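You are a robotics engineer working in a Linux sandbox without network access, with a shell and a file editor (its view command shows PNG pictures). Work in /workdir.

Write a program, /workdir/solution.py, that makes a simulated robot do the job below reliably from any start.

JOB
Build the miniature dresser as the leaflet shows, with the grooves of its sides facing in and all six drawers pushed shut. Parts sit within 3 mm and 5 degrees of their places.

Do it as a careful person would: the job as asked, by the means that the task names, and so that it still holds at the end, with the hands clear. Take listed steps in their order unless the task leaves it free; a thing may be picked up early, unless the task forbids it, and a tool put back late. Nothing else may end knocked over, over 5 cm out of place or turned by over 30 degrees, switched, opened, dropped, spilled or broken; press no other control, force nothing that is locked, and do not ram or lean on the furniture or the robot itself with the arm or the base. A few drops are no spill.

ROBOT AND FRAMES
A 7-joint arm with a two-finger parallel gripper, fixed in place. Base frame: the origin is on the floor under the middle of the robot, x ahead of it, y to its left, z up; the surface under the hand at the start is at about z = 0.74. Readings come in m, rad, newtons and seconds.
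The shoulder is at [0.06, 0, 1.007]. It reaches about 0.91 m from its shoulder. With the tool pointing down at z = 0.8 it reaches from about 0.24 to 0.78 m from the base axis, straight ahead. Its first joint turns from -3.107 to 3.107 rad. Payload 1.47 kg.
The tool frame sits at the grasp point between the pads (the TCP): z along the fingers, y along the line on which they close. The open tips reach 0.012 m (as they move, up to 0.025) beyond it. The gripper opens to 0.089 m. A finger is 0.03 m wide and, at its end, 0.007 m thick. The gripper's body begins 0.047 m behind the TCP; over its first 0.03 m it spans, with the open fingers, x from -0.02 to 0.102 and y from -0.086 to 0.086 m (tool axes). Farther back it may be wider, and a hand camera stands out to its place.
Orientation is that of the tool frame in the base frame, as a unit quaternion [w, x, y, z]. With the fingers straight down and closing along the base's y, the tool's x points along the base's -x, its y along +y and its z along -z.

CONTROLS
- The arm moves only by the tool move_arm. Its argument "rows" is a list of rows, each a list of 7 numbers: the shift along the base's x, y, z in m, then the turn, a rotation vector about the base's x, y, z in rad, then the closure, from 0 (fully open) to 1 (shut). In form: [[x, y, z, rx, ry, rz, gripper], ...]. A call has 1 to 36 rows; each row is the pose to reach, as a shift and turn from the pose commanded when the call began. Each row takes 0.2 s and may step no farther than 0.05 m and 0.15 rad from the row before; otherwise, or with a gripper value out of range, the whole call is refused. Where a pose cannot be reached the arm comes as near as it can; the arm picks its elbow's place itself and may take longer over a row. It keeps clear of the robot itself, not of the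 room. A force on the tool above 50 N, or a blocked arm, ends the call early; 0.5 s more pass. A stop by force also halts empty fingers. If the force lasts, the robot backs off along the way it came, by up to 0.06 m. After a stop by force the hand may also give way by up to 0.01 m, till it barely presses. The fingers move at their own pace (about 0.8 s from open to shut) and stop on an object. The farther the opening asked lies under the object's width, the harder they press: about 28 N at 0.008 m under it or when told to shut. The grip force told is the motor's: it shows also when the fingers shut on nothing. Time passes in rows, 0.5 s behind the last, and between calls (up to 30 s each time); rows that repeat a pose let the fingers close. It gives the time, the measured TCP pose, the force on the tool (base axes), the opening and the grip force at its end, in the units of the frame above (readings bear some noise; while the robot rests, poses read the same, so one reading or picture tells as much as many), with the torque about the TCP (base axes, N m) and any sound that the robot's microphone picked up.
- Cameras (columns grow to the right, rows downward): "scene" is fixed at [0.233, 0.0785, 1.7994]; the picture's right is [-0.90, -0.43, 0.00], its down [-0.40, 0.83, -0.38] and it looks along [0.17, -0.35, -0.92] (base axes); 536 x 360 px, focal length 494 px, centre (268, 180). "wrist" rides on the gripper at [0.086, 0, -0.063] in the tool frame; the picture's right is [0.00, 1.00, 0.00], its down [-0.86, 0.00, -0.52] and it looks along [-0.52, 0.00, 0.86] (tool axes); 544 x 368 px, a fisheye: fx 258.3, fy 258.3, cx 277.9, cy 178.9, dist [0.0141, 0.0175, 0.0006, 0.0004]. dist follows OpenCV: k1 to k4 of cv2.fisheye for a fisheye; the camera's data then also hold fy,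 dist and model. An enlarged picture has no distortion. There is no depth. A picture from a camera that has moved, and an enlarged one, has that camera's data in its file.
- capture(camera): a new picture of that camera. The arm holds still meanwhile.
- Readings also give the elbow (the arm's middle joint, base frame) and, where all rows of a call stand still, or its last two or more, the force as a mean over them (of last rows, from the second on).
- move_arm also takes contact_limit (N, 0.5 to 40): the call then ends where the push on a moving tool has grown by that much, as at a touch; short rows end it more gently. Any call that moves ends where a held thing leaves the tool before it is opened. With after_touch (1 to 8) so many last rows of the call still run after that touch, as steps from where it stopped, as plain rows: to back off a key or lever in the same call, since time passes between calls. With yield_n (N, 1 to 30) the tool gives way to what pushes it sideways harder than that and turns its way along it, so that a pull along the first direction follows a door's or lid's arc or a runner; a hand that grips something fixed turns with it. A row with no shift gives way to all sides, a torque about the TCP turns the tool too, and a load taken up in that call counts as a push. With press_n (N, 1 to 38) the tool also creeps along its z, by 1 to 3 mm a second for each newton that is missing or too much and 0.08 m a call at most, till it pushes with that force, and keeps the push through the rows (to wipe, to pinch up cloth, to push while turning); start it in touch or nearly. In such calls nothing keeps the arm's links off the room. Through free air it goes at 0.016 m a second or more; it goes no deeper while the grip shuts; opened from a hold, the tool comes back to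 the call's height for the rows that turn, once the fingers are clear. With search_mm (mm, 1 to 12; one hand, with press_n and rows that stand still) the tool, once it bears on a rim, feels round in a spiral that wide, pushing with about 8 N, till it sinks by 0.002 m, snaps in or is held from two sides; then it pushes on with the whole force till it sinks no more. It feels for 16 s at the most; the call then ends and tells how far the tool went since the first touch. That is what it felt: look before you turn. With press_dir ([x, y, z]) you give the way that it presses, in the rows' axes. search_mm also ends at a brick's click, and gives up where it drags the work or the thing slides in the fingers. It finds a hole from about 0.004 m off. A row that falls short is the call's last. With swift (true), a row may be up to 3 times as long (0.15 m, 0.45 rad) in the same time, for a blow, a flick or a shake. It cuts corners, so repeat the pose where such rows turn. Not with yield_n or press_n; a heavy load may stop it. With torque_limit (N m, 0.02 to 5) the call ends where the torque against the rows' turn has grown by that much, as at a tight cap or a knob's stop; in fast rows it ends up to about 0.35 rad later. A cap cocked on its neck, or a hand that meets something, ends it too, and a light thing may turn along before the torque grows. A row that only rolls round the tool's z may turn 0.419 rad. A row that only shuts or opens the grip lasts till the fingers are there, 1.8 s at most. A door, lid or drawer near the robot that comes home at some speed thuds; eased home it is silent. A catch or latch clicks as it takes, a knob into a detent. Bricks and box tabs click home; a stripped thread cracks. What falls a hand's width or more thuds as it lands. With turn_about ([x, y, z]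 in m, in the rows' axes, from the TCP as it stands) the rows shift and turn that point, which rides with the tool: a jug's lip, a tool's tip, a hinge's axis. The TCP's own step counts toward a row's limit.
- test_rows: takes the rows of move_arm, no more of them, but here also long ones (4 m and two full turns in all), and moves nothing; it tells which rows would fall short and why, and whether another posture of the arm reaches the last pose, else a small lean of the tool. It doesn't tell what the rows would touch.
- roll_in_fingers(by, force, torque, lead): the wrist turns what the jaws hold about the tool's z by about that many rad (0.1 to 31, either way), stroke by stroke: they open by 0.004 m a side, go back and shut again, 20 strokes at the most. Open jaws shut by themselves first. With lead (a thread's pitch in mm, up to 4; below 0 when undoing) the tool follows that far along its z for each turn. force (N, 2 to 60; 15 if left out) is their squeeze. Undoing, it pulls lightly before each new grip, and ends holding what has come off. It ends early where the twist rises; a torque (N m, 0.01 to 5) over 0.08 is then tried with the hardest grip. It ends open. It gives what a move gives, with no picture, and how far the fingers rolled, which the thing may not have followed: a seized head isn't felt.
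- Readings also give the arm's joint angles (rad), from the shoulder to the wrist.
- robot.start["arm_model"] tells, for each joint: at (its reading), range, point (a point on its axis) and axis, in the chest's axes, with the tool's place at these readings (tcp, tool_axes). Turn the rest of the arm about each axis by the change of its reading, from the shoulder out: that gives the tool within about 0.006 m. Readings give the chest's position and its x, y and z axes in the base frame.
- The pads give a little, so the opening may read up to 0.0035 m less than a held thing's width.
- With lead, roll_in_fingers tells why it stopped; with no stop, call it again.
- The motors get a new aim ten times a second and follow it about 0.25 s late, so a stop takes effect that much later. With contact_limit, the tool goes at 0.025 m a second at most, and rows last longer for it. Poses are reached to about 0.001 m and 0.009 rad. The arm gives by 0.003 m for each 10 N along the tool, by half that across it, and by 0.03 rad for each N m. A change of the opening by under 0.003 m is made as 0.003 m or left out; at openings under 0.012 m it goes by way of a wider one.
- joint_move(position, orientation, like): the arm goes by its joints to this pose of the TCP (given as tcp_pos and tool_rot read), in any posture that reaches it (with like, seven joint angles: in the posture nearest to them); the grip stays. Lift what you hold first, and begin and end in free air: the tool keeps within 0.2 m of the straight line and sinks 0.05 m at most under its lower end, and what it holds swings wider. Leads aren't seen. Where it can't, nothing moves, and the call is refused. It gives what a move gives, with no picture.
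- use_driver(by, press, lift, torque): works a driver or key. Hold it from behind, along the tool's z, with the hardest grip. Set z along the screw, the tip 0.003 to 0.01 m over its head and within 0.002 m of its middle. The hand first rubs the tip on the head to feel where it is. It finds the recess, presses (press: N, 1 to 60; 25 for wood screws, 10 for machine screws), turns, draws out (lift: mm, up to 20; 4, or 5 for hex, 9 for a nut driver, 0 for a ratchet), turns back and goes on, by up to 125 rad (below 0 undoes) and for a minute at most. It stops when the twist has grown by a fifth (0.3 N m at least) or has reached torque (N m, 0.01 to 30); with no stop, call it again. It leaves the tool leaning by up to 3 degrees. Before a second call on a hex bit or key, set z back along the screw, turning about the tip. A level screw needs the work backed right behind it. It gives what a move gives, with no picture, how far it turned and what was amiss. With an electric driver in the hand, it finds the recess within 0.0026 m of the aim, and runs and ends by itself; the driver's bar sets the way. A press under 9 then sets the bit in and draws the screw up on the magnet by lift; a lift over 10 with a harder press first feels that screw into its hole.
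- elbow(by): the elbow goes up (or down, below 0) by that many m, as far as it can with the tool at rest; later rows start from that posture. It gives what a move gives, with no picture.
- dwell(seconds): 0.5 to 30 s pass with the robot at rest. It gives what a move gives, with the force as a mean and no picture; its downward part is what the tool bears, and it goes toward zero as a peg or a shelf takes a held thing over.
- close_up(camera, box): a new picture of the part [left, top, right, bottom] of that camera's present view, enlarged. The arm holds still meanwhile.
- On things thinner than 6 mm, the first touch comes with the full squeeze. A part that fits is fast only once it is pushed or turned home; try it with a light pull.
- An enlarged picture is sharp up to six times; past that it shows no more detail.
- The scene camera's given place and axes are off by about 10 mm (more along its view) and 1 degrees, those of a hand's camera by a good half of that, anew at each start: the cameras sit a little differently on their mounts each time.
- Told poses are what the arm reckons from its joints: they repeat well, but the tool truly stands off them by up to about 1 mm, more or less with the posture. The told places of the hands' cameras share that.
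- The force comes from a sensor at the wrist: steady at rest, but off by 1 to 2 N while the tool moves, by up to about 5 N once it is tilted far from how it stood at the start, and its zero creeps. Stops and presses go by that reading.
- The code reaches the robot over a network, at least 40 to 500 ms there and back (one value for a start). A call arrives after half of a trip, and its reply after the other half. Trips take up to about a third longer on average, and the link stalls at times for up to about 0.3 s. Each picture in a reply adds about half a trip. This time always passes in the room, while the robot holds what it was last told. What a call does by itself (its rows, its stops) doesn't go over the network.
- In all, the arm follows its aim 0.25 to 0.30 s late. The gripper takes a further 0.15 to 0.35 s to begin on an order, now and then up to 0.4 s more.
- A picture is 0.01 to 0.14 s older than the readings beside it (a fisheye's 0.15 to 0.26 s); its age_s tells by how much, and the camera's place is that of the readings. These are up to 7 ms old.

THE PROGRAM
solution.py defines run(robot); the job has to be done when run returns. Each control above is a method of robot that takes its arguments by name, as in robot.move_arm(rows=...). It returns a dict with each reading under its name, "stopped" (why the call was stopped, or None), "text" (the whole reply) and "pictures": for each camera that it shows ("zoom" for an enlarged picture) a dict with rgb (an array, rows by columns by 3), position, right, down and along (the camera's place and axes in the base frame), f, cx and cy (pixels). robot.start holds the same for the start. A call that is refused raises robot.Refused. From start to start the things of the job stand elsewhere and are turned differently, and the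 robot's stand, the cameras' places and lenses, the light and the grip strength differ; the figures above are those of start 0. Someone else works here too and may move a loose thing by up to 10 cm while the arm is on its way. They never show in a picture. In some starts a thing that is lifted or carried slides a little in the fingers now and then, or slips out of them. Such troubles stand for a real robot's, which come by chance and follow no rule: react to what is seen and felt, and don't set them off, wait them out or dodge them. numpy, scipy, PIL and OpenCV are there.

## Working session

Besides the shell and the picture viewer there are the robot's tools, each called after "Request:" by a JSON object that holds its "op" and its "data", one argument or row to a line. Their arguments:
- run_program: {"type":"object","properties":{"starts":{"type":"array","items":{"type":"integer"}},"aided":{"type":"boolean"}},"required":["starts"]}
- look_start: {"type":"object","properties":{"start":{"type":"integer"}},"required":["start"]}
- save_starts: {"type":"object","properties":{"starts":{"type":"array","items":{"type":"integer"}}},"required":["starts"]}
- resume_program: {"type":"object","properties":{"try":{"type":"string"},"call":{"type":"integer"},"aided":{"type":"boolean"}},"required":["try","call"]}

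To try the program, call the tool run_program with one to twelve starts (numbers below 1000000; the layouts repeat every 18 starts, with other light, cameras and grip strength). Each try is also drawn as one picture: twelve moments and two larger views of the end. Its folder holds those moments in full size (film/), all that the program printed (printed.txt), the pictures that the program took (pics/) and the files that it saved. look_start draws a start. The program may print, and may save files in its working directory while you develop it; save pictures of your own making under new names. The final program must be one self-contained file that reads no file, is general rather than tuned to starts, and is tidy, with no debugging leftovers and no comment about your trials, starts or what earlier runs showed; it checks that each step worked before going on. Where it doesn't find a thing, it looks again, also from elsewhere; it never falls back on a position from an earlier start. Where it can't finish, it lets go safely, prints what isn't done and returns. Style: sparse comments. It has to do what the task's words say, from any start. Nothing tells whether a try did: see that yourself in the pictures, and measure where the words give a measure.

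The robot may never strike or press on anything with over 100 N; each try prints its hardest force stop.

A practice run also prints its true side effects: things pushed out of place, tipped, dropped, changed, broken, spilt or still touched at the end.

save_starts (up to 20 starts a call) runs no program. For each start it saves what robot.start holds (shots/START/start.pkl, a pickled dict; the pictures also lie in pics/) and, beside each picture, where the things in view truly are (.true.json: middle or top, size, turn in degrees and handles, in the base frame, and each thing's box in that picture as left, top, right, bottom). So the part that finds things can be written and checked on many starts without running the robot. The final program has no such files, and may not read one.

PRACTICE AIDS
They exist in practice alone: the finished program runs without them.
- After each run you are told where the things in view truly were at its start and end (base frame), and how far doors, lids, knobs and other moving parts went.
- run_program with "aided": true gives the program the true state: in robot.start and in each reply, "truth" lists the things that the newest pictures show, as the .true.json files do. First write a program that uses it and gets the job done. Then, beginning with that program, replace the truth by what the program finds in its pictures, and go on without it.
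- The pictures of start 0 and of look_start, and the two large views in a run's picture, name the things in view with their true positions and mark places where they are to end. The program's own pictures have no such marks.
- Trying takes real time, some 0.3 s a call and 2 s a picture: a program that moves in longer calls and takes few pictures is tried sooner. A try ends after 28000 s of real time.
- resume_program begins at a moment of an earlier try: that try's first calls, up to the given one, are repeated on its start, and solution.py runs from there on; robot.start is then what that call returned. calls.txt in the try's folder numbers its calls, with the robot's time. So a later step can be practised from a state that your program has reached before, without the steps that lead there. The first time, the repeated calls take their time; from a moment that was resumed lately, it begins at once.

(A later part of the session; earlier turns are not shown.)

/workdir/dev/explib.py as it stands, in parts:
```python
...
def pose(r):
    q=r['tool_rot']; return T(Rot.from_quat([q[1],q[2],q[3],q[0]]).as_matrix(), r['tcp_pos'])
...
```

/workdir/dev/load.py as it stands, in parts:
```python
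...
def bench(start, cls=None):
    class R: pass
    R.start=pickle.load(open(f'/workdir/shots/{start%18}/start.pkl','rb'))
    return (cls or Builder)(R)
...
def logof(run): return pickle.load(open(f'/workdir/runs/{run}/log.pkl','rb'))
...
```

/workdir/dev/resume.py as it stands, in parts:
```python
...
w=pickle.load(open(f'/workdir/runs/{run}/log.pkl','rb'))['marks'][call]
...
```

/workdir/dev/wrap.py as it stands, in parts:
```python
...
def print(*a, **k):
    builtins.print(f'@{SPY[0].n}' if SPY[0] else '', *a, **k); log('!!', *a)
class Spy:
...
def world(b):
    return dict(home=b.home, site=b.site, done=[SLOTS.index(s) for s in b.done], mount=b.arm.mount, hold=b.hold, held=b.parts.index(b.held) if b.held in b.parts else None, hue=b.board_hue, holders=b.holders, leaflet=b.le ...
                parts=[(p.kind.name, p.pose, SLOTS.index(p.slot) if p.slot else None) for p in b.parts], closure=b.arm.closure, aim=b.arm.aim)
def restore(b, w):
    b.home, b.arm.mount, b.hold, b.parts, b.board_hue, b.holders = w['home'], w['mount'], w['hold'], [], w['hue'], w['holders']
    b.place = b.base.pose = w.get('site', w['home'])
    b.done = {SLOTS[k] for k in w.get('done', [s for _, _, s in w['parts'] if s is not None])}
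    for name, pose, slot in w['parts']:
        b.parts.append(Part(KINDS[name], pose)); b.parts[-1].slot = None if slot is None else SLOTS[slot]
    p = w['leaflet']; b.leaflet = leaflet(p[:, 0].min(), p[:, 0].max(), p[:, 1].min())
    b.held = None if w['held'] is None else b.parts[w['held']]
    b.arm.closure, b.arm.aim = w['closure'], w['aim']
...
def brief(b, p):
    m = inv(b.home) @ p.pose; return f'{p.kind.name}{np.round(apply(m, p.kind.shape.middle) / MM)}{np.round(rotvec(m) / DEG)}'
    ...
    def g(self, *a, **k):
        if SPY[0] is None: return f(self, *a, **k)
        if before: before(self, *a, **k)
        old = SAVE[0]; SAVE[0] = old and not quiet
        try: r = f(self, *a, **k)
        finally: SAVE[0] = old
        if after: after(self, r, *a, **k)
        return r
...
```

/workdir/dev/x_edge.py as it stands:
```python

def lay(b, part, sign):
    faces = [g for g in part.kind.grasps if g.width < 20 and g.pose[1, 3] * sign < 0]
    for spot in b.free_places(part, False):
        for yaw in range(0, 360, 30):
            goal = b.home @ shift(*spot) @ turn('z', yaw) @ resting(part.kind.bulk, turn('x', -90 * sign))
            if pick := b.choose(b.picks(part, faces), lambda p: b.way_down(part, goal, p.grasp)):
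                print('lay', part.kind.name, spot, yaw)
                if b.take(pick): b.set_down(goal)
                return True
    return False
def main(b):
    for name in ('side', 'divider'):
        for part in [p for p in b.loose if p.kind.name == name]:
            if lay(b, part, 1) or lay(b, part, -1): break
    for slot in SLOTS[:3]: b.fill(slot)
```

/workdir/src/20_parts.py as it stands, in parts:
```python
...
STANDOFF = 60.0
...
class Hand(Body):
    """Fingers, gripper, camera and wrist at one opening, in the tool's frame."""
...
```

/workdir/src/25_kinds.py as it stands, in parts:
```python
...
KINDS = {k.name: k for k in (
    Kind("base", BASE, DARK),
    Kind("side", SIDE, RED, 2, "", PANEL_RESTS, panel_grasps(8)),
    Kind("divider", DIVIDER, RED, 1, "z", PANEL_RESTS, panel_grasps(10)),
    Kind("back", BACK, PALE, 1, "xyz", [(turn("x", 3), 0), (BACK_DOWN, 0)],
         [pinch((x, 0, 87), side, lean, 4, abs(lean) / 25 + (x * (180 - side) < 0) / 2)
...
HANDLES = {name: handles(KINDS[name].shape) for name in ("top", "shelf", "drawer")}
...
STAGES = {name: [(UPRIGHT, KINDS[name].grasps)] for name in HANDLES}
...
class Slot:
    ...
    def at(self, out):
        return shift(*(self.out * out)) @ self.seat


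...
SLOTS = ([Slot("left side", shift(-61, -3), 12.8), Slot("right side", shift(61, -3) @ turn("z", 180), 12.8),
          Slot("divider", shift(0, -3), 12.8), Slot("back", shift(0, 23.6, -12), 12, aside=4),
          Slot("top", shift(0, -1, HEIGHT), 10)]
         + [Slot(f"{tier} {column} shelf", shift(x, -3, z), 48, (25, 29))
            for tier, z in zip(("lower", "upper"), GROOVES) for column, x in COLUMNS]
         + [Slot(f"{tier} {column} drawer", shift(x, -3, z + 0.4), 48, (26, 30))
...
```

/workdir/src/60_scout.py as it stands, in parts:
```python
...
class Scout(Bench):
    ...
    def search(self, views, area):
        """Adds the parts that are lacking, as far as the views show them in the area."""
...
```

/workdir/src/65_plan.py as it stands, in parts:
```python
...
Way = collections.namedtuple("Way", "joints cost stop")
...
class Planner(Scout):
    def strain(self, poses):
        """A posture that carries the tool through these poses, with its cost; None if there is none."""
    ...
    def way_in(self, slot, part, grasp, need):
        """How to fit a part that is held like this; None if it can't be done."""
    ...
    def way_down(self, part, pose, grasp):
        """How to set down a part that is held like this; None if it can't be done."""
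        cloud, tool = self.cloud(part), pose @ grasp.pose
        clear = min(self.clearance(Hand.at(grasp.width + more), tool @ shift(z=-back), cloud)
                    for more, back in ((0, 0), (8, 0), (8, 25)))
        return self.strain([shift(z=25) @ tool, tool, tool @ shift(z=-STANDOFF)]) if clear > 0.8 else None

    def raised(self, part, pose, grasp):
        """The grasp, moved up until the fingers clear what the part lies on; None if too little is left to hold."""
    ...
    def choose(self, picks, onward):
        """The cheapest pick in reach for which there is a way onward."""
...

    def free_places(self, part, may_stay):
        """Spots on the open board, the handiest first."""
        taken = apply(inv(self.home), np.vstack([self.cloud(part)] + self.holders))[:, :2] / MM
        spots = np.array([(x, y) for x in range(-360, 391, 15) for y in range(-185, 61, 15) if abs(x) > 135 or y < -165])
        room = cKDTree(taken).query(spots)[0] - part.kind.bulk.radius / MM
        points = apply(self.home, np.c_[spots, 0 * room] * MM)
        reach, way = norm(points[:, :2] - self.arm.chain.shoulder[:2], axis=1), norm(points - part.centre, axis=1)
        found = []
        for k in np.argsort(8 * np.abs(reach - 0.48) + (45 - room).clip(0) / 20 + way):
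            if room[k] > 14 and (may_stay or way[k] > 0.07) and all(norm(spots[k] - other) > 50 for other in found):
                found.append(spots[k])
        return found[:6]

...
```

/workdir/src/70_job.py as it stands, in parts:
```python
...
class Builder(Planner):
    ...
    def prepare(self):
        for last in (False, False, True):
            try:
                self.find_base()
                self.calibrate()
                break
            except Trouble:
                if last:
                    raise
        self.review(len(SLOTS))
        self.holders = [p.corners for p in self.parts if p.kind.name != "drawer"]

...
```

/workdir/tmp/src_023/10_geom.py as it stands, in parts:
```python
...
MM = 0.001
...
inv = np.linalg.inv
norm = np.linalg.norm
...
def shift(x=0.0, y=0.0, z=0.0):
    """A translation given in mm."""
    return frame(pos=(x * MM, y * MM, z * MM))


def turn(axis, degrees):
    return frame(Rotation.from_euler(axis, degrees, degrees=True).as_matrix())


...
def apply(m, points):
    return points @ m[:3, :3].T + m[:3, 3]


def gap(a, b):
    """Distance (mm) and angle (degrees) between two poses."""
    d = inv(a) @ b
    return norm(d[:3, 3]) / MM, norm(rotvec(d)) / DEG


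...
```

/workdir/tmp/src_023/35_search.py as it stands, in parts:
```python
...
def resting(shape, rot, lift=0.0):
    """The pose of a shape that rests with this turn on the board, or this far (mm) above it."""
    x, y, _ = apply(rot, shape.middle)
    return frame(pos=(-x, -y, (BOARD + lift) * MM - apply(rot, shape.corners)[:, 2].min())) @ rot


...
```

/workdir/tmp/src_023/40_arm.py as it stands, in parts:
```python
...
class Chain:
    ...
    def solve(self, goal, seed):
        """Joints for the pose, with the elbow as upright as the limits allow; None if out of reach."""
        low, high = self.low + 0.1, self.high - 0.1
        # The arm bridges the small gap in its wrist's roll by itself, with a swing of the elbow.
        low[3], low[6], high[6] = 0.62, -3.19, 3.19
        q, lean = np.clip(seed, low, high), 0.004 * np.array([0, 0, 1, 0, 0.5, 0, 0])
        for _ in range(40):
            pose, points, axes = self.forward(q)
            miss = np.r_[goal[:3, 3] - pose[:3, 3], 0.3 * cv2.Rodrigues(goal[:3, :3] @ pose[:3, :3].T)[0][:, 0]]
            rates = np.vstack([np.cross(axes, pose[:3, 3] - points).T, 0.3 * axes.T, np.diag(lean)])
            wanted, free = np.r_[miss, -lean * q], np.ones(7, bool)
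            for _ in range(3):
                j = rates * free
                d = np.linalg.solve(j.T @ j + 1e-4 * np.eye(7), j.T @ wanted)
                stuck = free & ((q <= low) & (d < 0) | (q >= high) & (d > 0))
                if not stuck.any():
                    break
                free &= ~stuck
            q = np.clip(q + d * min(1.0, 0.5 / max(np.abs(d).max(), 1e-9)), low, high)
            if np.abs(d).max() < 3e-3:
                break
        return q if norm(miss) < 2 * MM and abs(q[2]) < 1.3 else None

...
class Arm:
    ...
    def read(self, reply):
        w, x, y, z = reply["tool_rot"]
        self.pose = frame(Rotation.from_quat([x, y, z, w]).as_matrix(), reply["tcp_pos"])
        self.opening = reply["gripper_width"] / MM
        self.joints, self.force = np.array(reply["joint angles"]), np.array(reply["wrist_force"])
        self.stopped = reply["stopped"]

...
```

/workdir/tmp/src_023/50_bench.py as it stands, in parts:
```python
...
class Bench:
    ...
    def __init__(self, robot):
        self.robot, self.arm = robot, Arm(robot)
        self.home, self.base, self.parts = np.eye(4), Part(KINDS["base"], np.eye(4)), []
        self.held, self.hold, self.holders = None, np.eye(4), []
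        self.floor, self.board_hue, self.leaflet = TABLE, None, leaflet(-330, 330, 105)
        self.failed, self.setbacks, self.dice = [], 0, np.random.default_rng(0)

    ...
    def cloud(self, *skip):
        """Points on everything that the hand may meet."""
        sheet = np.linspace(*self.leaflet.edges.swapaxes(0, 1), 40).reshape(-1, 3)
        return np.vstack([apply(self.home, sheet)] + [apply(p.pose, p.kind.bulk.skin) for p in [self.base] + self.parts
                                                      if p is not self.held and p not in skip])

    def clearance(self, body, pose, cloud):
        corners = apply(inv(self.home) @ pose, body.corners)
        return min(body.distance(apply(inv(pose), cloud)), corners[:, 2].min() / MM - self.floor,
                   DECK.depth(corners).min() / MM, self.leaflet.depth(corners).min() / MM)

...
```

Request:
{"op": "resume_program", "data": {
  "try": "019_start73",
  "call": 103,
  "aided": true
}}

```text
start 73: the program ran to its end; ended at 305 s after 26 calls; force stops 0; side effects: none; picture: runs/027_start73/film.png
truly, at the start (base frame, m): dresser side middle [0.223, 0.576, 0.805], turned -45.0 degrees; dresser divider middle [0.177, 0.622, 0.805], turned -45.0 degrees; dresser side middle [0.131, 0.668, 0.805], turned 135.0 degrees; dresser back middle [0.2, 0.723, 0.8], turned -45.0 degrees; dresser top middle [0.132, 0.521, 0.762], turned -45.0 degrees; gallery rail middle [0.032, 0.647, 0.763], turned -45.0 degrees; drawer shelf middle [0.35, 0.301, 0.76], turned -45.0 degrees; drawer shelf middle [0.407, 0.244, 0.76], turned -45.0 degrees; drawer shelf middle [0.463, 0.187, 0.76], turned -45.0 degrees; drawer shelf middle [0.52, 0.131, 0.76], turned -45.0 degrees; miniature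 drawer middle [0.625, 0.165, 0.761], turned 104.0 degrees; miniature drawer middle [0.582, 0.371, 0.762], turned -66.0 degrees; miniature drawer middle [0.676, 0.249, 0.762], turned -180.0 degrees; miniature drawer middle [0.438, 0.342, 0.762], turned 2.0 degrees; miniature drawer middle [0.276, 0.335, 0.762], turned 110.0 degrees; miniature drawer middle [0.542, 0.226, 0.762], turned -137.0 degrees
truly, at the end (base frame, m): dresser side middle [0.078, 0.729, 0.773], turned 105.0 degrees; dresser divider middle [0.177, 0.622, 0.805], turned -45.0 degrees; dresser side middle [0.131, 0.668, 0.805], turned 135.0 degrees; dresser back middle [0.2, 0.723, 0.8], turned -45.0 degrees; dresser top middle [0.132, 0.521, 0.762], turned -45.0 degrees; gallery rail middle [0.032, 0.647, 0.763], turned -45.0 degrees; drawer shelf middle [0.35, 0.301, 0.76], turned -45.0 degrees; drawer shelf middle [0.407, 0.244, 0.76], turned -45.0 degrees; drawer shelf middle [0.463, 0.187, 0.76], turned -45.0 degrees; drawer shelf middle [0.52, 0.131, 0.76], turned -45.0 degrees; miniature drawer middle [0.625, 0.165, 0.761], turned 104.0 degrees; miniature drawer middle [0.582, 0.371, 0.762], turned -66.0 degrees; miniature drawer middle [0.676, 0.249, 0.762], turned -180.0 degrees; miniature drawer middle [0.438, 0.342, 0.762], turned 2.0 degrees; miniature drawer middle [0.276, 0.335, 0.762], turned 110.0 degrees; miniature drawer middle [0.542, 0.226, 0.762], turned -137.0 degrees
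@2 lay side [-360  -50] 150
@22 Stopped: the arm didn't get there (stopped in row 8: the arm was blocked (arm near the robot's body); the commanded pose is now the measured one).
@22 drift [-0.  0.] 0.0
@26 Not done: left side, right side, divider, back, top, lower left shelf, lower right shelf, upper left shelf, upper right shelf, bottom left drawer, bottom right drawer, middle left drawer, middle right drawer, upper left drawer, upper right drawer, rail.
@26 t 305.0
```

```bash
cd /workdir && grep -H "robot's body" runs/*/log.txt | grep STOP | cut -c1-220; tail -22 runs/027_start73/log.txt | cut -c1-200 | head -14
```

```text
runs/027_start73/log.txt:  [22] move_arm rows=8 lim=None t=292.7 p=[  6.8 711.2 831.1] F=[-0.5 -0.4  0. ] w=16.1 q=[ 1.89  1.08 -0.08  0.9  -0.66  1.25 -1.32] STOP stopped in row 8: the arm was blocked (arm near the robo
runs/027_start73/log.txt:  [23] move_arm rows=18 lim=None t=294.3 p=[  6.7 712.8 879.3] F=[0.  0.  2.2] w=16.1 q=[ 1.89  1.03 -0.07  0.86 -0.66  1.32 -1.37] STOP stopped in row 4: the arm was blocked (arm near the robot'
runs/027_start73/log.txt:  [24] move_arm rows=18 lim=None t=295.7 p=[  6.9 713.  898. ] F=[-0.7  0.5  1.8] w=16.1 q=[ 1.88  1.02 -0.07  0.83 -0.66  1.36 -1.39] STOP stopped in row 3: the arm was blocked (arm near the rob
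  [15] move_arm rows=2 lim=None t=279.3 p=[ 36.6 719.2 928.5] F=[ 0.1 -0.3  0. ] w=8.0 q=[ 1.67  1.04  0.39  0.74 -1.02  1.51 -1.39] 
   planned [ 1.86  1.   -0.12  0.8  -0.6   1.37 -1.48]
  [16] joint_move rows=0 lim=None t=280.9 p=[ 37.  718.9 929. ] F=[-0.2 -0.5 -0.4] w=8.0 q=[ 1.85  0.99 -0.1   0.81 -0.62  1.36 -1.47] 
  [17] move_arm rows=4 lim=None t=282.8 p=[ 37.2 719.4 820.4] F=[ 0.6 -0.3 -0.9] w=8.0 q=[ 1.84  1.09 -0.1   0.92 -0.66  1.19 -1.33] 
  fit 4 @19 side held: d=[-0.72  0.19  0.38][-0.15 -0.12  0.26] sup=0.68 bal=0.61 ev=50 n=185
  fit 5 @19 side held: d=[-0.83 -0.13  0.51][-0.07 -0.08  0.95] sup=0.69 bal=0.57 ev=54 n=178
  [20] move_arm rows=13 lim=4.0 t=288.2 p=[ 36.3 718.8 795.1] F=[-0.4 -0.5  1. ] w=8.0 q=[ 1.84  1.14 -0.1   0.9  -0.67  1.18 -1.32] 
  [21] move_arm rows=1 lim=None t=290.2 p=[ 36.  718.9 794.2] F=[-0.1 -0.4  0.4] w=16.1 q=[ 1.84  1.14 -0.1   0.9  -0.67  1.18 -1.32] 
  [22] move_arm rows=8 lim=None t=292.7 p=[  6.8 711.2 831.1] F=[-0.5 -0.4  0. ] w=16.1 q=[ 1.89  1.08 -0.08  0.9  -0.66  1.25 -1.32] STOP stopped in row 8: the arm was blocked (arm near the robot's b
!! Stopped: the arm didn't get there (stopped in row 8: the arm was blocked (arm near the robot's body); the commanded pose is now the measured one).
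!! drift [-0.  0.] 0.0
  route slack 1.23 z 160
  [23] move_arm rows=18 lim=None t=294.3 p=[  6.7 712.8 879.3] F=[0.  0.  2.2] w=16.1 q=[ 1.89  1.03 -0.07  0.86 -0.66  1.32 -1.37] STOP stopped in row 4: the arm was blocked (arm near the robot's bod
  route slack 1.23 z 160
```

```bash
cd /workdir && ls runs/027_start73/film | tail -2; grep -h "^  \[" runs/01[89]*/log.txt runs/02[0-6]*/log.txt | python3 -c "
import sys,re,numpy as np
Q=np.array([[float(x) for x in re.search(r'q=\[([^]]*)\]',l)[1].split()] for l in sys.stdin if 'q=[' in l])
print(len(Q),Q.min(0),Q.max(0))
for lo in (1.6,1.7,1.8,1.9,2.0,2.1):
    for s in (1,-1):
        m=s*Q[:,0]>lo
        if m.any(): print(s*lo,m.sum(),Q[m,1].max())
"; tail -5 runs/027_start73/log.txt | cut -c1-200
```

```text
10_272s.png
11_305s.png
10046 [-2.55 -1.85 -2.24  0.49 -2.3  -0.99 -3.08] [3.06 1.11 2.58 3.16 2.13 2.63 3.08]
1.6 120 1.02
-1.6 32 0.67
1.7 75 1.02
-1.7 22 0.42
1.8 37 0.91
-1.8 13 0.41
1.9 17 0.5
-1.9 5 0.41
2.0 7 -0.34
-2.0 3 -0.24
2.1 7 -0.34
-2.1 2 -0.52
  route slack 1.23 z 269
  [26] move_arm rows=15 lim=None t=305.0 p=[ 357.7  469.9 1041.9] F=[ 0.3 -0.1 -0.3] w=16.1 q=[ 0.87 -0.08  0.09  2.12  0.32  0.61 -0.56] 
   OFF [ 1.65 -0.35  1.09] 0.41624485426165453
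!! Not done: left side, right side, divider, back, top, lower left shelf, lower right shelf, upper left shelf, upper right shelf, bottom left drawer, bottom right drawer, middle left drawer, middle ri
!! t 305.0
```

View /workdir/runs/027_start73/film.png

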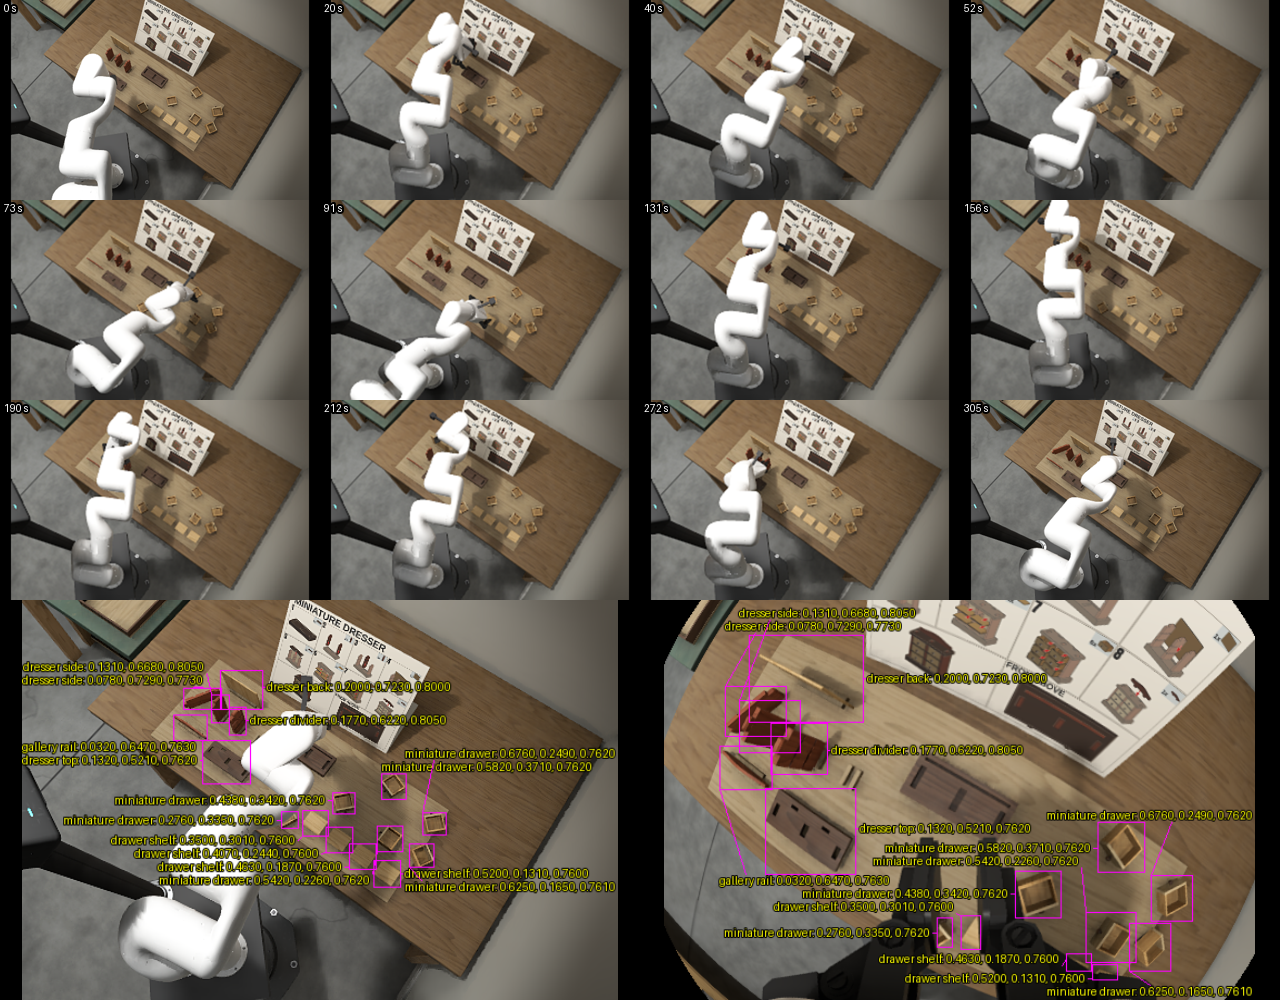

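```bash
cd /workdir && grep -H "^  \[" runs/01[689]*/log.txt runs/02[0-6]*/log.txt | python3 -c "
import sys,re,numpy as np
for l in sys.stdin:
    if 'q=[' in l:
        q=[float(x) for x in re.search(r'q=\[([^]]*)\]',l)[1].split()]
        if q[0]>1.78 and q[1]>0.45: print(l.split('/')[1],l.split()[1],l.split()[2],re.search(r'p=\[[^]]*\]',l)[0],re.search(r'w=\S+',l)[0],q[:4])
" | head -50
```

```text
018_start75 [21] move_arm p=[238.9 580.2 904. ] w=88.8 [1.83, 0.91, -0.74, 1.1]
018_start75 [22] move_arm p=[238.8 580.4 943.5] w=88.8 [1.81, 0.89, -0.74, 1.0]
018_start75 [92] move_arm p=[155.6 595.5 984.3] w=88.8 [1.83, 0.53, -0.54, 1.34]
018_start81 [78] move_arm p=[-19.8 635.8 960.1] w=88.7 [1.81, 0.62, 0.1, 1.27]
018_start84 [78] move_arm p=[180.3 569.1 987.3] w=88.7 [1.96, 0.5, -0.75, 1.46]
019_start73 [5] move_arm p=[341.4 525.5 910.9] w=88.8 [1.82, 0.85, -0.91, 1.32]
019_start73 [6] move_arm p=[342.1 524.6 950.6] w=88.8 [1.81, 0.81, -0.92, 1.25]
019_start73 [60] move_arm p=[-18.5 634.6 960.4] w=88.8 [1.8, 0.61, 0.11, 1.29]
019_start77 [79] move_arm p=[261.8 560.  986.5] w=88.8 [1.83, 0.55, -0.79, 1.41]
019_start83 [61] move_arm p=[-19.9 632.1 962.2] w=88.7 [1.8, 0.6, 0.11, 1.3]
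019_start86 [70] move_arm p=[251.  569.3 985.3] w=88.8 [1.81, 0.56, -0.75, 1.37]
019_start89 [80] move_arm p=[136.5 614.  986.3] w=88.8 [1.8, 0.6, -0.49, 1.22]
023_start73 [5] move_arm p=[341.3 526.1 912.4] w=88.8 [1.82, 0.85, -0.91, 1.32]
023_start73 [6] move_arm p=[341.2 525.6 951.3] w=88.8 [1.82, 0.83, -0.95, 1.25]
023_start73 [60] move_arm p=[-17.6 635.9 961.2] w=88.8 [1.8, 0.62, 0.1, 1.27]
026_start73 [5] move_arm p=[340.9 525.8 911.5] w=88.8 [1.83, 0.85, -0.92, 1.33]
026_start73 [6] move_arm p=[340.6 525.2 950.1] w=88.8 [1.82, 0.82, -0.93, 1.26]
026_start73 [60] move_arm p=[-17.9 636.3 960.7] w=88.8 [1.8, 0.62, 0.11, 1.26]
```

```bash
cd /workdir && cat > tmp/e.py <<'EOF'
from tmp.sub import sub
sub('src/40_arm.py', '''        return q if norm(miss) < 2 * MM and abs(q[2]) < 1.3 else None''', '''        near_body = q[0] > 1.8 and q[1] > 0.75
        return q if norm(miss) < 2 * MM and abs(q[2]) < 1.3 and not near_body else None''')
EOF
python3 -m tmp.e && ./mk.sh dev/wrap.py dev/x_edge.py && python3 dev/resume.py 019_start73 103 && python3 -c "import solution"
```

```text
1985 solution.py
```

Request:
{"op": "resume_program", "data": {
  "try": "019_start73",
  "call": 103,
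  "aided": true
}}

```text
start 73: the program ran to its end; ended at 391 s after 76 calls; force stops 0; side effects: none; picture: runs/028_start73/film.png
truly, at the start (base frame, m): dresser side middle [0.223, 0.576, 0.805], turned -45.0 degrees; dresser divider middle [0.177, 0.622, 0.805], turned -45.0 degrees; dresser side middle [0.131, 0.668, 0.805], turned 135.0 degrees; dresser back middle [0.2, 0.723, 0.8], turned -45.0 degrees; dresser top middle [0.132, 0.521, 0.762], turned -45.0 degrees; gallery rail middle [0.032, 0.647, 0.763], turned -45.0 degrees; drawer shelf middle [0.35, 0.301, 0.76], turned -45.0 degrees; drawer shelf middle [0.407, 0.244, 0.76], turned -45.0 degrees; drawer shelf middle [0.463, 0.187, 0.76], turned -45.0 degrees; drawer shelf middle [0.52, 0.131, 0.76], turned -45.0 degrees; miniature drawer middle [0.625, 0.165, 0.761], turned 104.0 degrees; miniature drawer middle [0.582, 0.371, 0.762], turned -66.0 degrees; miniature drawer middle [0.676, 0.249, 0.762], turned -180.0 degrees; miniature drawer middle [0.438, 0.342, 0.762], turned 2.0 degrees; miniature drawer middle [0.276, 0.335, 0.762], turned 110.0 degrees; miniature drawer middle [0.542, 0.226, 0.762], turned -137.0 degrees
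truly, at the end (base frame, m): dresser side middle [0.321, 0.55, 0.813], turned -45.0 degrees; dresser divider middle [0.364, 0.506, 0.813], turned -45.0 degrees; dresser side middle [0.407, 0.463, 0.813], turned 135.0 degrees; dresser back middle [0.199, 0.722, 0.8], turned -45.0 degrees; dresser top middle [0.132, 0.521, 0.762], turned -45.0 degrees; gallery rail middle [0.032, 0.647, 0.763], turned -45.0 degrees; drawer shelf middle [0.35, 0.301, 0.76], turned -45.0 degrees; drawer shelf middle [0.407, 0.244, 0.76], turned -45.0 degrees; drawer shelf middle [0.463, 0.187, 0.76], turned -45.0 degrees; drawer shelf middle [0.52, 0.131, 0.76], turned -45.0 degrees; miniature drawer middle [0.625, 0.165, 0.761], turned 105.0 degrees; miniature drawer middle [0.582, 0.371, 0.762], turned -66.0 degrees; miniature drawer middle [0.676, 0.249, 0.762], turned -180.0 degrees; miniature drawer middle [0.438, 0.342, 0.762], turned 2.0 degrees; miniature drawer middle [0.276, 0.335, 0.762], turned 110.0 degrees; miniature drawer middle [0.542, 0.226, 0.762], turned -137.0 degrees
@75 drift [-0.83  0.92] -0.1
@76 Not done: back, top, lower left shelf, lower right shelf, upper left shelf, upper right shelf, bottom left drawer, bottom right drawer, middle left drawer, middle right drawer, upper left drawer, upper right drawer, rail.
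@76 t 390.8
```

```bash
cd /workdir && cat > tmp/t.py <<'EOF'
from dev.load import *
for start in range(18):
    run=[r for r in glob.glob('runs/01[89]_start*') if int(r[-2:])%18==start][0][5:]
    L=logof(run); b=bench(start); m=min(L['marks']); restore(b,L['marks'][m])
    p=next(p for p in b.loose if p.kind.name=='side')
    print(run,m,[tuple(map(int,s)) for s in b.free_places(p,False)])
EOF
python3 -m tmp.t
```

```text
 018_start72 90 [(0, -170), (-360, -50)]
 019_start73 103 [(-360, -50)]
 019_start74 206 [(270, 55), (-360, -50)]
 018_start75 115 [(-360, -50)]
 019_start76 127 [(-360, -50)]
 019_start77 97 [(-360, -50)]
 018_start78 100 [(-360, -50)]
 019_start79 131 [(-360, -50)]
 019_start80 99 [(0, -170), (150, 40), (-360, -50)]
 018_start81 124 [(0, -170), (330, 25), (390, 55), (-360, -50)]
 019_start82 97 [(-30, -170), (-360, -50)]
 019_start83 153 [(-360, -50)]
 018_start84 144 [(0, -170), (-360, -50)]
 019_start85 95 [(-360, -50)]
 019_start86 116 [(-360, -50)]
 018_start87 95 [(-360, -50)]
 019_start88 109 [(-360, -50), (0, -170)]
 019_start89 103 [(0, -170), (-360, -50)]
```

```bash
cd /workdir && cat > tmp/e.py <<'EOF'
from tmp.sub import sub
s=open('src/65_plan.py').read()
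i=s.index('    def free_places(')
s=s[:i]+'''    def free_places(self, part, taken, may_stay):
        """Spots on the open board, the handiest first."""
        spots = np.array([(x, y) for x in range(-360, 391, 15) for y in range(-185, 61, 15) if abs(x) > 135 or y < -165])
        points = apply(self.home, np.c_[spots, np.zeros(len(spots))] * MM)
        room = taken.query(points[:, :2])[0] / MM
        reach, way = norm(points[:, :2] - self.arm.chain.shoulder[:2], axis=1), norm(points - part.centre, axis=1)
        found = []
        for k in np.argsort(8 * np.abs(reach - 0.48) + (45 + part.kind.bulk.radius / MM - room).clip(0) / 20 + way):
            if room[k] > 52 and (may_stay or way[k] > 0.07) and all(norm(spots[k] - other) > 50 for other in found):
                found.append(spots[k])
        return found[:6]

    def stages(self, part):
        """The ways to set a part down that a turn of the hand allows and that leave it no worse, the best first."""
        ups = np.array([(part.pose @ same)[2, :3] for same in part.kind.same])
        stages = [(rot, grasps) for rot, grasps in STAGES[part.kind.name]
                  if rot[2, 2] > ups[:, 2].max() - 0.7 and (ups @ rot[2, :3]).max() > -0.5]
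        return sorted(stages, key=lambda stage: -2 * stage[0][2, 2] - (ups @ stage[0][2, :3]).max())

    def plan_move(self, slot, part):
        """A pick and a new resting pose from which the part is easier to fit, or is out of the way."""
        kind, was, wanted = part.kind, part.pose, part.kind is slot.kind
        picks, taken = list(self.picks(part, HANDLES[kind.name])), cKDTree(np.vstack([self.cloud(part), self.racks])[:, :2])
        spots = self.free_places(part, taken, wanted) if picks else ()
        for (rot, next_grasps), spot in itertools.product(self.stages(part), spots):
            goals = []
            for yaw in range(0, 360, 30):
                part.pose = self.home @ shift(*spot) @ turn("z", yaw) @ resting(kind.bulk, rot)
                if taken.query(apply(part.pose, kind.bulk.skin)[:, :2])[0].min() < 14 * MM:
                    continue
                if not wanted:
                    goals.append((gap(was, part.pose)[1], part.pose))
                elif later := self.choose(self.picks(part, next_grasps), lambda pick: Way(None, 0, 0)):
                    goals.append((later.cost, part.pose))
            part.pose = was
            for _, goal in sorted(goals, key=lambda g: g[0]):
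                if pick := self.choose(map(copy.copy, picks), lambda p: self.way_down(part, goal, p.grasp)):
                    return pick, goal
        return None


'''
open('src/65_plan.py','w').write(s)
sub('src/70_job.py','''        self.holders = [p.corners for p in self.parts if p.kind.name != "drawer"]''','''        self.racks = self.cloud(*(p for p in self.parts if p.kind.name == "drawer"))''')
sub('src/50_bench.py','''self.held, self.hold, self.holders = None, np.eye(4), []''','''self.held, self.hold, self.racks = None, np.eye(4), None''')
sub('dev/wrap.py','holders=b.holders','racks=b.racks')
sub('dev/wrap.py',"b.board_hue, b.holders = w['home'], w['mount'], w['hold'], [], w['hue'], w['holders']","b.board_hue, b.racks = w['home'], w['mount'], w['hold'], [], w['hue'], w['racks'] if 'racks' in w else np.vstack(w['holders'] or [np.zeros((0, 3))])")
sub('dev/x_edge.py',"b.free_places(part, False):","b.free_places(part, taken := cKDTree(np.vstack([b.cloud(part), b.racks])[:, :2]), False):")
sub('dev/x_edge.py',"            if pick :=","            if taken.query(apply(goal, part.kind.bulk.skin)[:, :2])[0].min() < 14 * MM: continue\n            if pick :=")
EOF
python3 -m tmp.e && ./mk.sh dev/wrap.py dev/x_edge.py && cat > tmp/t.py <<'EOF'
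from dev.load import *
print({k:round(v.bulk.radius/MM) for k,v in KINDS.items()})
for start in range(0,18,2):
    run=[r for r in glob.glob('runs/01[89]_start*') if int(r[-2:])%18==start][0][5:]
    L=logof(run); b=bench(start); m=min(L['marks']); restore(b,L['marks'][m])
    b.racks=b.cloud(*(p for p in b.parts if p.kind.name == "drawer"))
    p=next(p for p in b.loose if p.kind.name=='side')
    print(run,m,[tuple(map(int,s)) for s in b.free_places(p,cKDTree(np.vstack([b.cloud(p), b.racks])[:, :2]),False)])
EOF
python3 -m tmp.t;  python3 dev/resume.py 019_start73 103
```

```text
1992 solution.py
 {'base': 82, 'side': 58, 'divider': 58, 'back': 83, 'top': 78, 'shelf': 37, 'drawer': 39, 'rail': 62}
 018_start72 90 [(0, -170), (-360, -50), (150, -5), (315, -65), (150, -65), (300, 10)]
 019_start74 206 [(270, 55), (315, 25), (-360, -50), (-30, -170), (-150, 25)]
 019_start76 127 [(150, 55), (-360, -50), (270, -20), (-150, 25), (330, 10), (255, -80)]
 018_start78 100 [(-360, -50), (300, 55), (-150, 25)]
 019_start80 99 [(0, -170), (150, 40), (-360, -50), (180, -5)]
 019_start82 97 [(-30, -170), (-360, -50), (345, -65), (-150, 25), (225, 55), (315, 55)]
 018_start84 144 [(0, -170), (315, -65), (180, 55), (-360, -50), (-150, 25)]
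 019_start86 116 [(-360, -50), (-150, 25), (360, 55)]
 019_start88 109 [(-360, -50), (0, -170), (-150, 25)]
```

Request:
{"op": "resume_program", "data": {
  "try": "019_start73",
  "call": 103,
  "aided": true
}}

```text
start 73: the program ran to its end; ended at 800 s after 285 calls; force stops 0; side effects: none; picture: runs/029_start73/film.png
truly, at the start (base frame, m): dresser side middle [0.223, 0.576, 0.805], turned -45.0 degrees; dresser divider middle [0.177, 0.622, 0.805], turned -45.0 degrees; dresser side middle [0.131, 0.668, 0.805], turned 135.0 degrees; dresser back middle [0.2, 0.723, 0.8], turned -45.0 degrees; dresser top middle [0.132, 0.521, 0.762], turned -45.0 degrees; gallery rail middle [0.032, 0.647, 0.763], turned -45.0 degrees; drawer shelf middle [0.35, 0.301, 0.76], turned -45.0 degrees; drawer shelf middle [0.407, 0.244, 0.76], turned -45.0 degrees; drawer shelf middle [0.463, 0.187, 0.76], turned -45.0 degrees; drawer shelf middle [0.52, 0.131, 0.76], turned -45.0 degrees; miniature drawer middle [0.625, 0.165, 0.761], turned 104.0 degrees; miniature drawer middle [0.582, 0.371, 0.762], turned -66.0 degrees; miniature drawer middle [0.676, 0.249, 0.762], turned -180.0 degrees; miniature drawer middle [0.438, 0.342, 0.762], turned 2.0 degrees; miniature drawer middle [0.276, 0.335, 0.762], turned 110.0 degrees; miniature drawer middle [0.542, 0.226, 0.762], turned -137.0 degrees
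truly, at the end (base frame, m): dresser side middle [0.229, 0.429, 0.753], turned 42.0 degrees; dresser divider middle [0.516, 0.322, 0.754], turned 42.0 degrees; dresser side middle [0.321, 0.548, 0.813], turned -45.0 degrees; dresser back middle [0.198, 0.722, 0.8], turned -45.0 degrees; dresser top middle [0.132, 0.521, 0.762], turned -45.0 degrees; gallery rail middle [0.032, 0.647, 0.763], turned -45.0 degrees; drawer shelf middle [0.35, 0.301, 0.76], turned -45.0 degrees; drawer shelf middle [0.407, 0.244, 0.76], turned -45.0 degrees; drawer shelf middle [0.463, 0.187, 0.76], turned -45.0 degrees; drawer shelf middle [0.52, 0.131, 0.76], turned -45.0 degrees; miniature drawer middle [0.625, 0.165, 0.761], turned 105.0 degrees; miniature drawer middle [0.582, 0.371, 0.762], turned -66.0 degrees; miniature drawer middle [0.676, 0.249, 0.762], turned -180.0 degrees; miniature drawer middle [0.078, 0.729, 0.762], turned 15.0 degrees; miniature drawer middle [0.501, 0.429, 0.762], turned 105.0 degrees; miniature drawer middle [0.542, 0.226, 0.762], turned -137.0 degrees
@2 lay side [ -30 -170] 0
@19 lay divider [150  40] 120
@67 make room right side
@84 make room right side
@88 right side: the side isn't where it was
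@135 make room right side
@153 make room right side
@169 make room right side
@187 make room right side
@204 make room right side
@204 right side: no side can be brought to its place
@219 make room right side
@235 make room right side
@235 right side: no side can be brought to its place
@248 make room right side
@248 right side: no side can be brought to its place
@260 make room right side
@260 right side: no side can be brought to its place
@272 make room right side
@272 right side: no side can be brought to its place
@284 make room right side
@284 right side: no side can be brought to its place
@284 Stopped: the right side couldn't be fitted.
@284 drift [-0.37 -0.51] 0.1
@285 Not done: right side, divider, back, top, lower left shelf, lower right shelf, upper left shelf, upper right shelf, bottom left drawer, bottom right drawer, middle left drawer, middle right drawer, upper left drawer, upper right drawer, rail.
@285 t 799.6
```

```bash
cd /workdir && grep  "take\|set down\|!!\|==\|FOUND\|EXAM\|STOP" runs/029_start73/log.txt | sed 's/  */ /g; s/drawer\[[^]]*\]\[[^]]*\] *//g; s/shelf\[[^]]*\]\[[^]]*\] *//g' | cut -c1-230 | head -70; ls runs/029_start73/film | tail -1
```

```text
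!! lay side [ -30 -170] 0
 take side[-150. -54. 36.][ 0. 0. -0.] cost 3.83 room 9 g [ 0. -22. 86.] [ 0. 0.77 -0.64] [ 1.44 0.14 0.01 2.3 -1.68 0.5 -0.98]
 set down [ -30. -213.7 4. ]
!! lay divider [150 40] 120
 take divider[-215. -54. 36.][ 0. 0. -0.] cost 3.96 room 9 g [ 0. -22. 86.] [ 0. 0.77 -0.64] [ 1.61 0.26 -0.03 2.15 -1.52 0.57 -1.05]
 set down [187.85 61.85 4. ]
== left side mark 38 t=328
 take side[-280. -55. 36.][ -0. -0. 180.] cost 0.42 room 9 g [ 0. 0. 81.] [ 0. 0. -1.] [ 1.47 0.8 -0. 1.07 -0. 1.27 -0.88]
== left side mark 65 t=383
 EXAMINED left side out -0.3 True site [-0.2 -0.71] 0.1
== right side mark 67 t=384
!! make room right side
 take side[ -30. -170. 3.][-90. -0. -0.] cost 0.30 room 9 g [ -0. -28. 45.] [ 0. 1. -0.] [ 1.19 0.07 -0. 2.29 0. 0.79 0.4 ]
 set down [ -67.85 -191.85 3.07]
== right side mark 84 t=418
!! make room right side
 take side[ -30. -170. 3.][-94. 27. -68.] cost 0.03 room 9 g [ -0. -28. 45.] [ 0. 1. -0.] [ 1.22 0.57 -0. 1.58 -0.04 1.48 1.49]
!! right side: the side isn't where it was
 FOUND 15 divider[150. 40. 4.][-52. -91. 91.] rail[-335. -140. -5.][0. 0. 0.] top[-175. -157. -6.][ 0. -180. 0.] back[-270. 33. 29.][ 3. 0. -0.] 
 FOUND 16 divider[150. 40. 4.][-52. -91. 91.] rail[-336. -140. -5.][0. 0. 0.] top[-175. -157. -7.][ 0. -180. 0.] back[-270. 32. 29.][ 4. -0. 0.] side[ -41. -153. -16.][-111. -30. -109.]
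== right side mark 135 t=502
!! make room right side
 take divider[150. 40. 4.][-52. -91. 91.] cost 0.51 room 9 g [ 0. 28. 45.] [ 0. -1. -0.] [ 0.78 0.59 0. 1.53 0. 1.01 -2.1 ]
 set down [233.15 -72.85 3.54]
== right side mark 153 t=542
!! make room right side
 take cost 0.21 room 9 g [ 0. 0. 32.] [ 0. 0. -1.] [ 1. -0.03 -0. 2.48 0.02 0.7 0.63]
 set down [147.95 36.45 -20. ]
== right side mark 169 t=577
!! make room right side
 take cost 0.89 room 9 g [-0. -4. 32.] [ 0. 0.34 -0.94] [ 0.61 0.19 0.03 2.28 0.58 0.55 -1.45]
 set down [-363.55 -47.95 -20. ]
== right side mark 187 t=619
!! make room right side
 take cost 0.26 room 9 g [ 0. 0. 32.] [ 0. 0. -1.] [ 0.78 0.61 -0. 1.56 -0. 0.97 0.52]
 set down [147.95 -38.55 -20. ]
== right side mark 204 t=655
!! make room right side
!! right side: no side can be brought to its place
 FOUND 16 rail[-336. -140. -5.][0. 0. 0.] top[-175. -157. -7.][ 0. -180. 0.] back[-270. 32. 29.][ 4. -0. 0.] side[ -41. -153. -16.][-111. -30. -109.] divider[237. -25. -15.][-48. 81. 48.]
== right side mark 219 t=683
!! make room right side
 take cost 0.16 room 7 g [ 0. 0. 32.] [ 0. 0. -1.] [0.77 0.38 0. 1.93 0.02 0.84 0.5 ]
 set down [147.95 36.45 -20. ]
 [233] move_arm rows=13 lim=4.0 t=714.7 p=[497. 429.1 781.9] F=[ 1.3 -1.1 0.3] w=50.8 q=[ 0.8 0.7 -0.04 1.6 0.03 0.84 0.5 ] STOP stopped in row 13: the force on the tool changed by as much as was asked; the commanded pose now lies
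== right side mark 235 t=719
!! make room right side
!! right side: no side can be brought to its place
 FOUND 16 rail[-336. -140. -5.][0. 0. 0.] top[-175. -157. -7.][ 0. -180. 0.] back[-270. 32. 29.][ 4. -0. 0.] side[ -41. -153. -16.][-111. -30. -109.] divider[237. -25. -15.][-48. 81. 48.]
== right side mark 248 t=739
!! make room right side
!! right side: no side can be brought to its place
 FOUND 16 rail[-336. -140. -5.][0. 0. 0.] top[-175. -157. -7.][ 0. -180. 0.] back[-270. 32. 29.][ 4. -0. 0.] side[ -41. -153. -16.][-111. -30. -109.] divider[237. -25. -15.][-48. 81. 48.]
== right side mark 260 t=758
!! make room right side
!! right side: no side can be brought to its place
 FOUND 16 rail[-336. -140. -5.][0. 0. 0.] top[-175. -157. -7.][ 0. -180. 0.] back[-270. 32. 29.][ 4. -0. 0.] side[ -41. -153. -16.][-111. -30. -109.] divider[237. -25. -15.][-48. 81. 48.]
== right side mark 272 t=777
!! make room right side
!! right side: no side can be brought to its place
 FOUND 16 rail[-336. -140. -5.][0. 0. 0.] top[-175. -157. -7.][ 0. -180. 0.] back[-270. 32. 29.][ 4. -0. 0.] side[ -41. -153. -15.][-111. -30. -109.] divider[237. -26. -15.][-48. 81. 48.]
== right side mark 284 t=795
!! make room right side
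!! right side: no side can be brought to its place
!! Stopped: the right side couldn't be fitted.
!! drift [-0.37 -0.51] 0.1
!! Not done: right side, divider, back, top, lower left shelf, lower right shelf, upper left shelf, upper right shelf, bottom left drawer, bottom right drawer, middle left drawer, middle right drawer, upper left drawer, upper righ
!! t 799.6
11_800s.png
```

```bash
cd /workdir && cat > tmp/t.py <<'EOF'
from dev.load import *
run='029_start73'
L=logof(run)
b=bench(73); restore(b,L['marks'][135])
p=[p for p in b.loose if p.kind.name=='side'][0]
print(brief(b,p), np.round(inv(b.home)@p.pose,2))
for name,G in (('direct',p.kind.grasps),('handles',HANDLES['side'])):
  for k in b.picks(p,G):
    w=b.strain([k.tool @ shift(z=-STANDOFF), k.tool, shift(z=25) @ k.tool])
    print(name,np.round(k.grasp.pose[:3,3]/MM),np.round(k.grasp.pose[:3,2],2),np.round(k.grasp.pose[:3,0],2),k.grasp.width,round(k.cost,1),w and round(w.cost,1), b.way_in(SLOTS[1],p,k.grasp,0.5) is not None)
for g in HANDLES['side']:
    if (p.pose@g.pose)[2,2]<-0.6:
        r=b.raised(p,p.pose,g); print(np.round(g.pose[:3,2],2),r and np.round(r.pose[:3,3]/MM), r and [round(b.clearance(Hand.at(w),p.pose@r.pose,b.cloud()),1) for w in (52,55,66)])
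EOF
python3 -m tmp.t
```

```text
 side[ -41. -153.  -16.][-111.  -30. -109.] [[ 0.01  0.51  0.86 -0.08]
 [-0.   -0.86  0.51 -0.18]
 [ 1.   -0.01 -0.01 -0.02]
 [ 0.    0.    0.    1.  ]]
 [-0.94  0.   -0.34] [15. -0. 49.] [np.float64(-2.7), np.float64(-3.2), np.float64(-4.1)]
 [-1.  0. -0.] [18. -0. 45.] [np.float64(-0.3), np.float64(0.2), np.float64(2.5)]
 [-0.94  0.    0.34] [15. -0. 41.] [np.float64(-2.7), np.float64(-3.2), np.float64(-4.1)]
 [-0.94  0.   -0.34] [15. -0. 49.] [np.float64(-2.7), np.float64(-3.2), np.float64(-4.1)]
 [-1.  0. -0.] [18. -0. 45.] [np.float64(-0.3), np.float64(0.2), np.float64(2.5)]
 [-0.94  0.    0.34] [15. -0. 41.] [np.float64(-2.7), np.float64(-3.2), np.float64(-4.1)]
```

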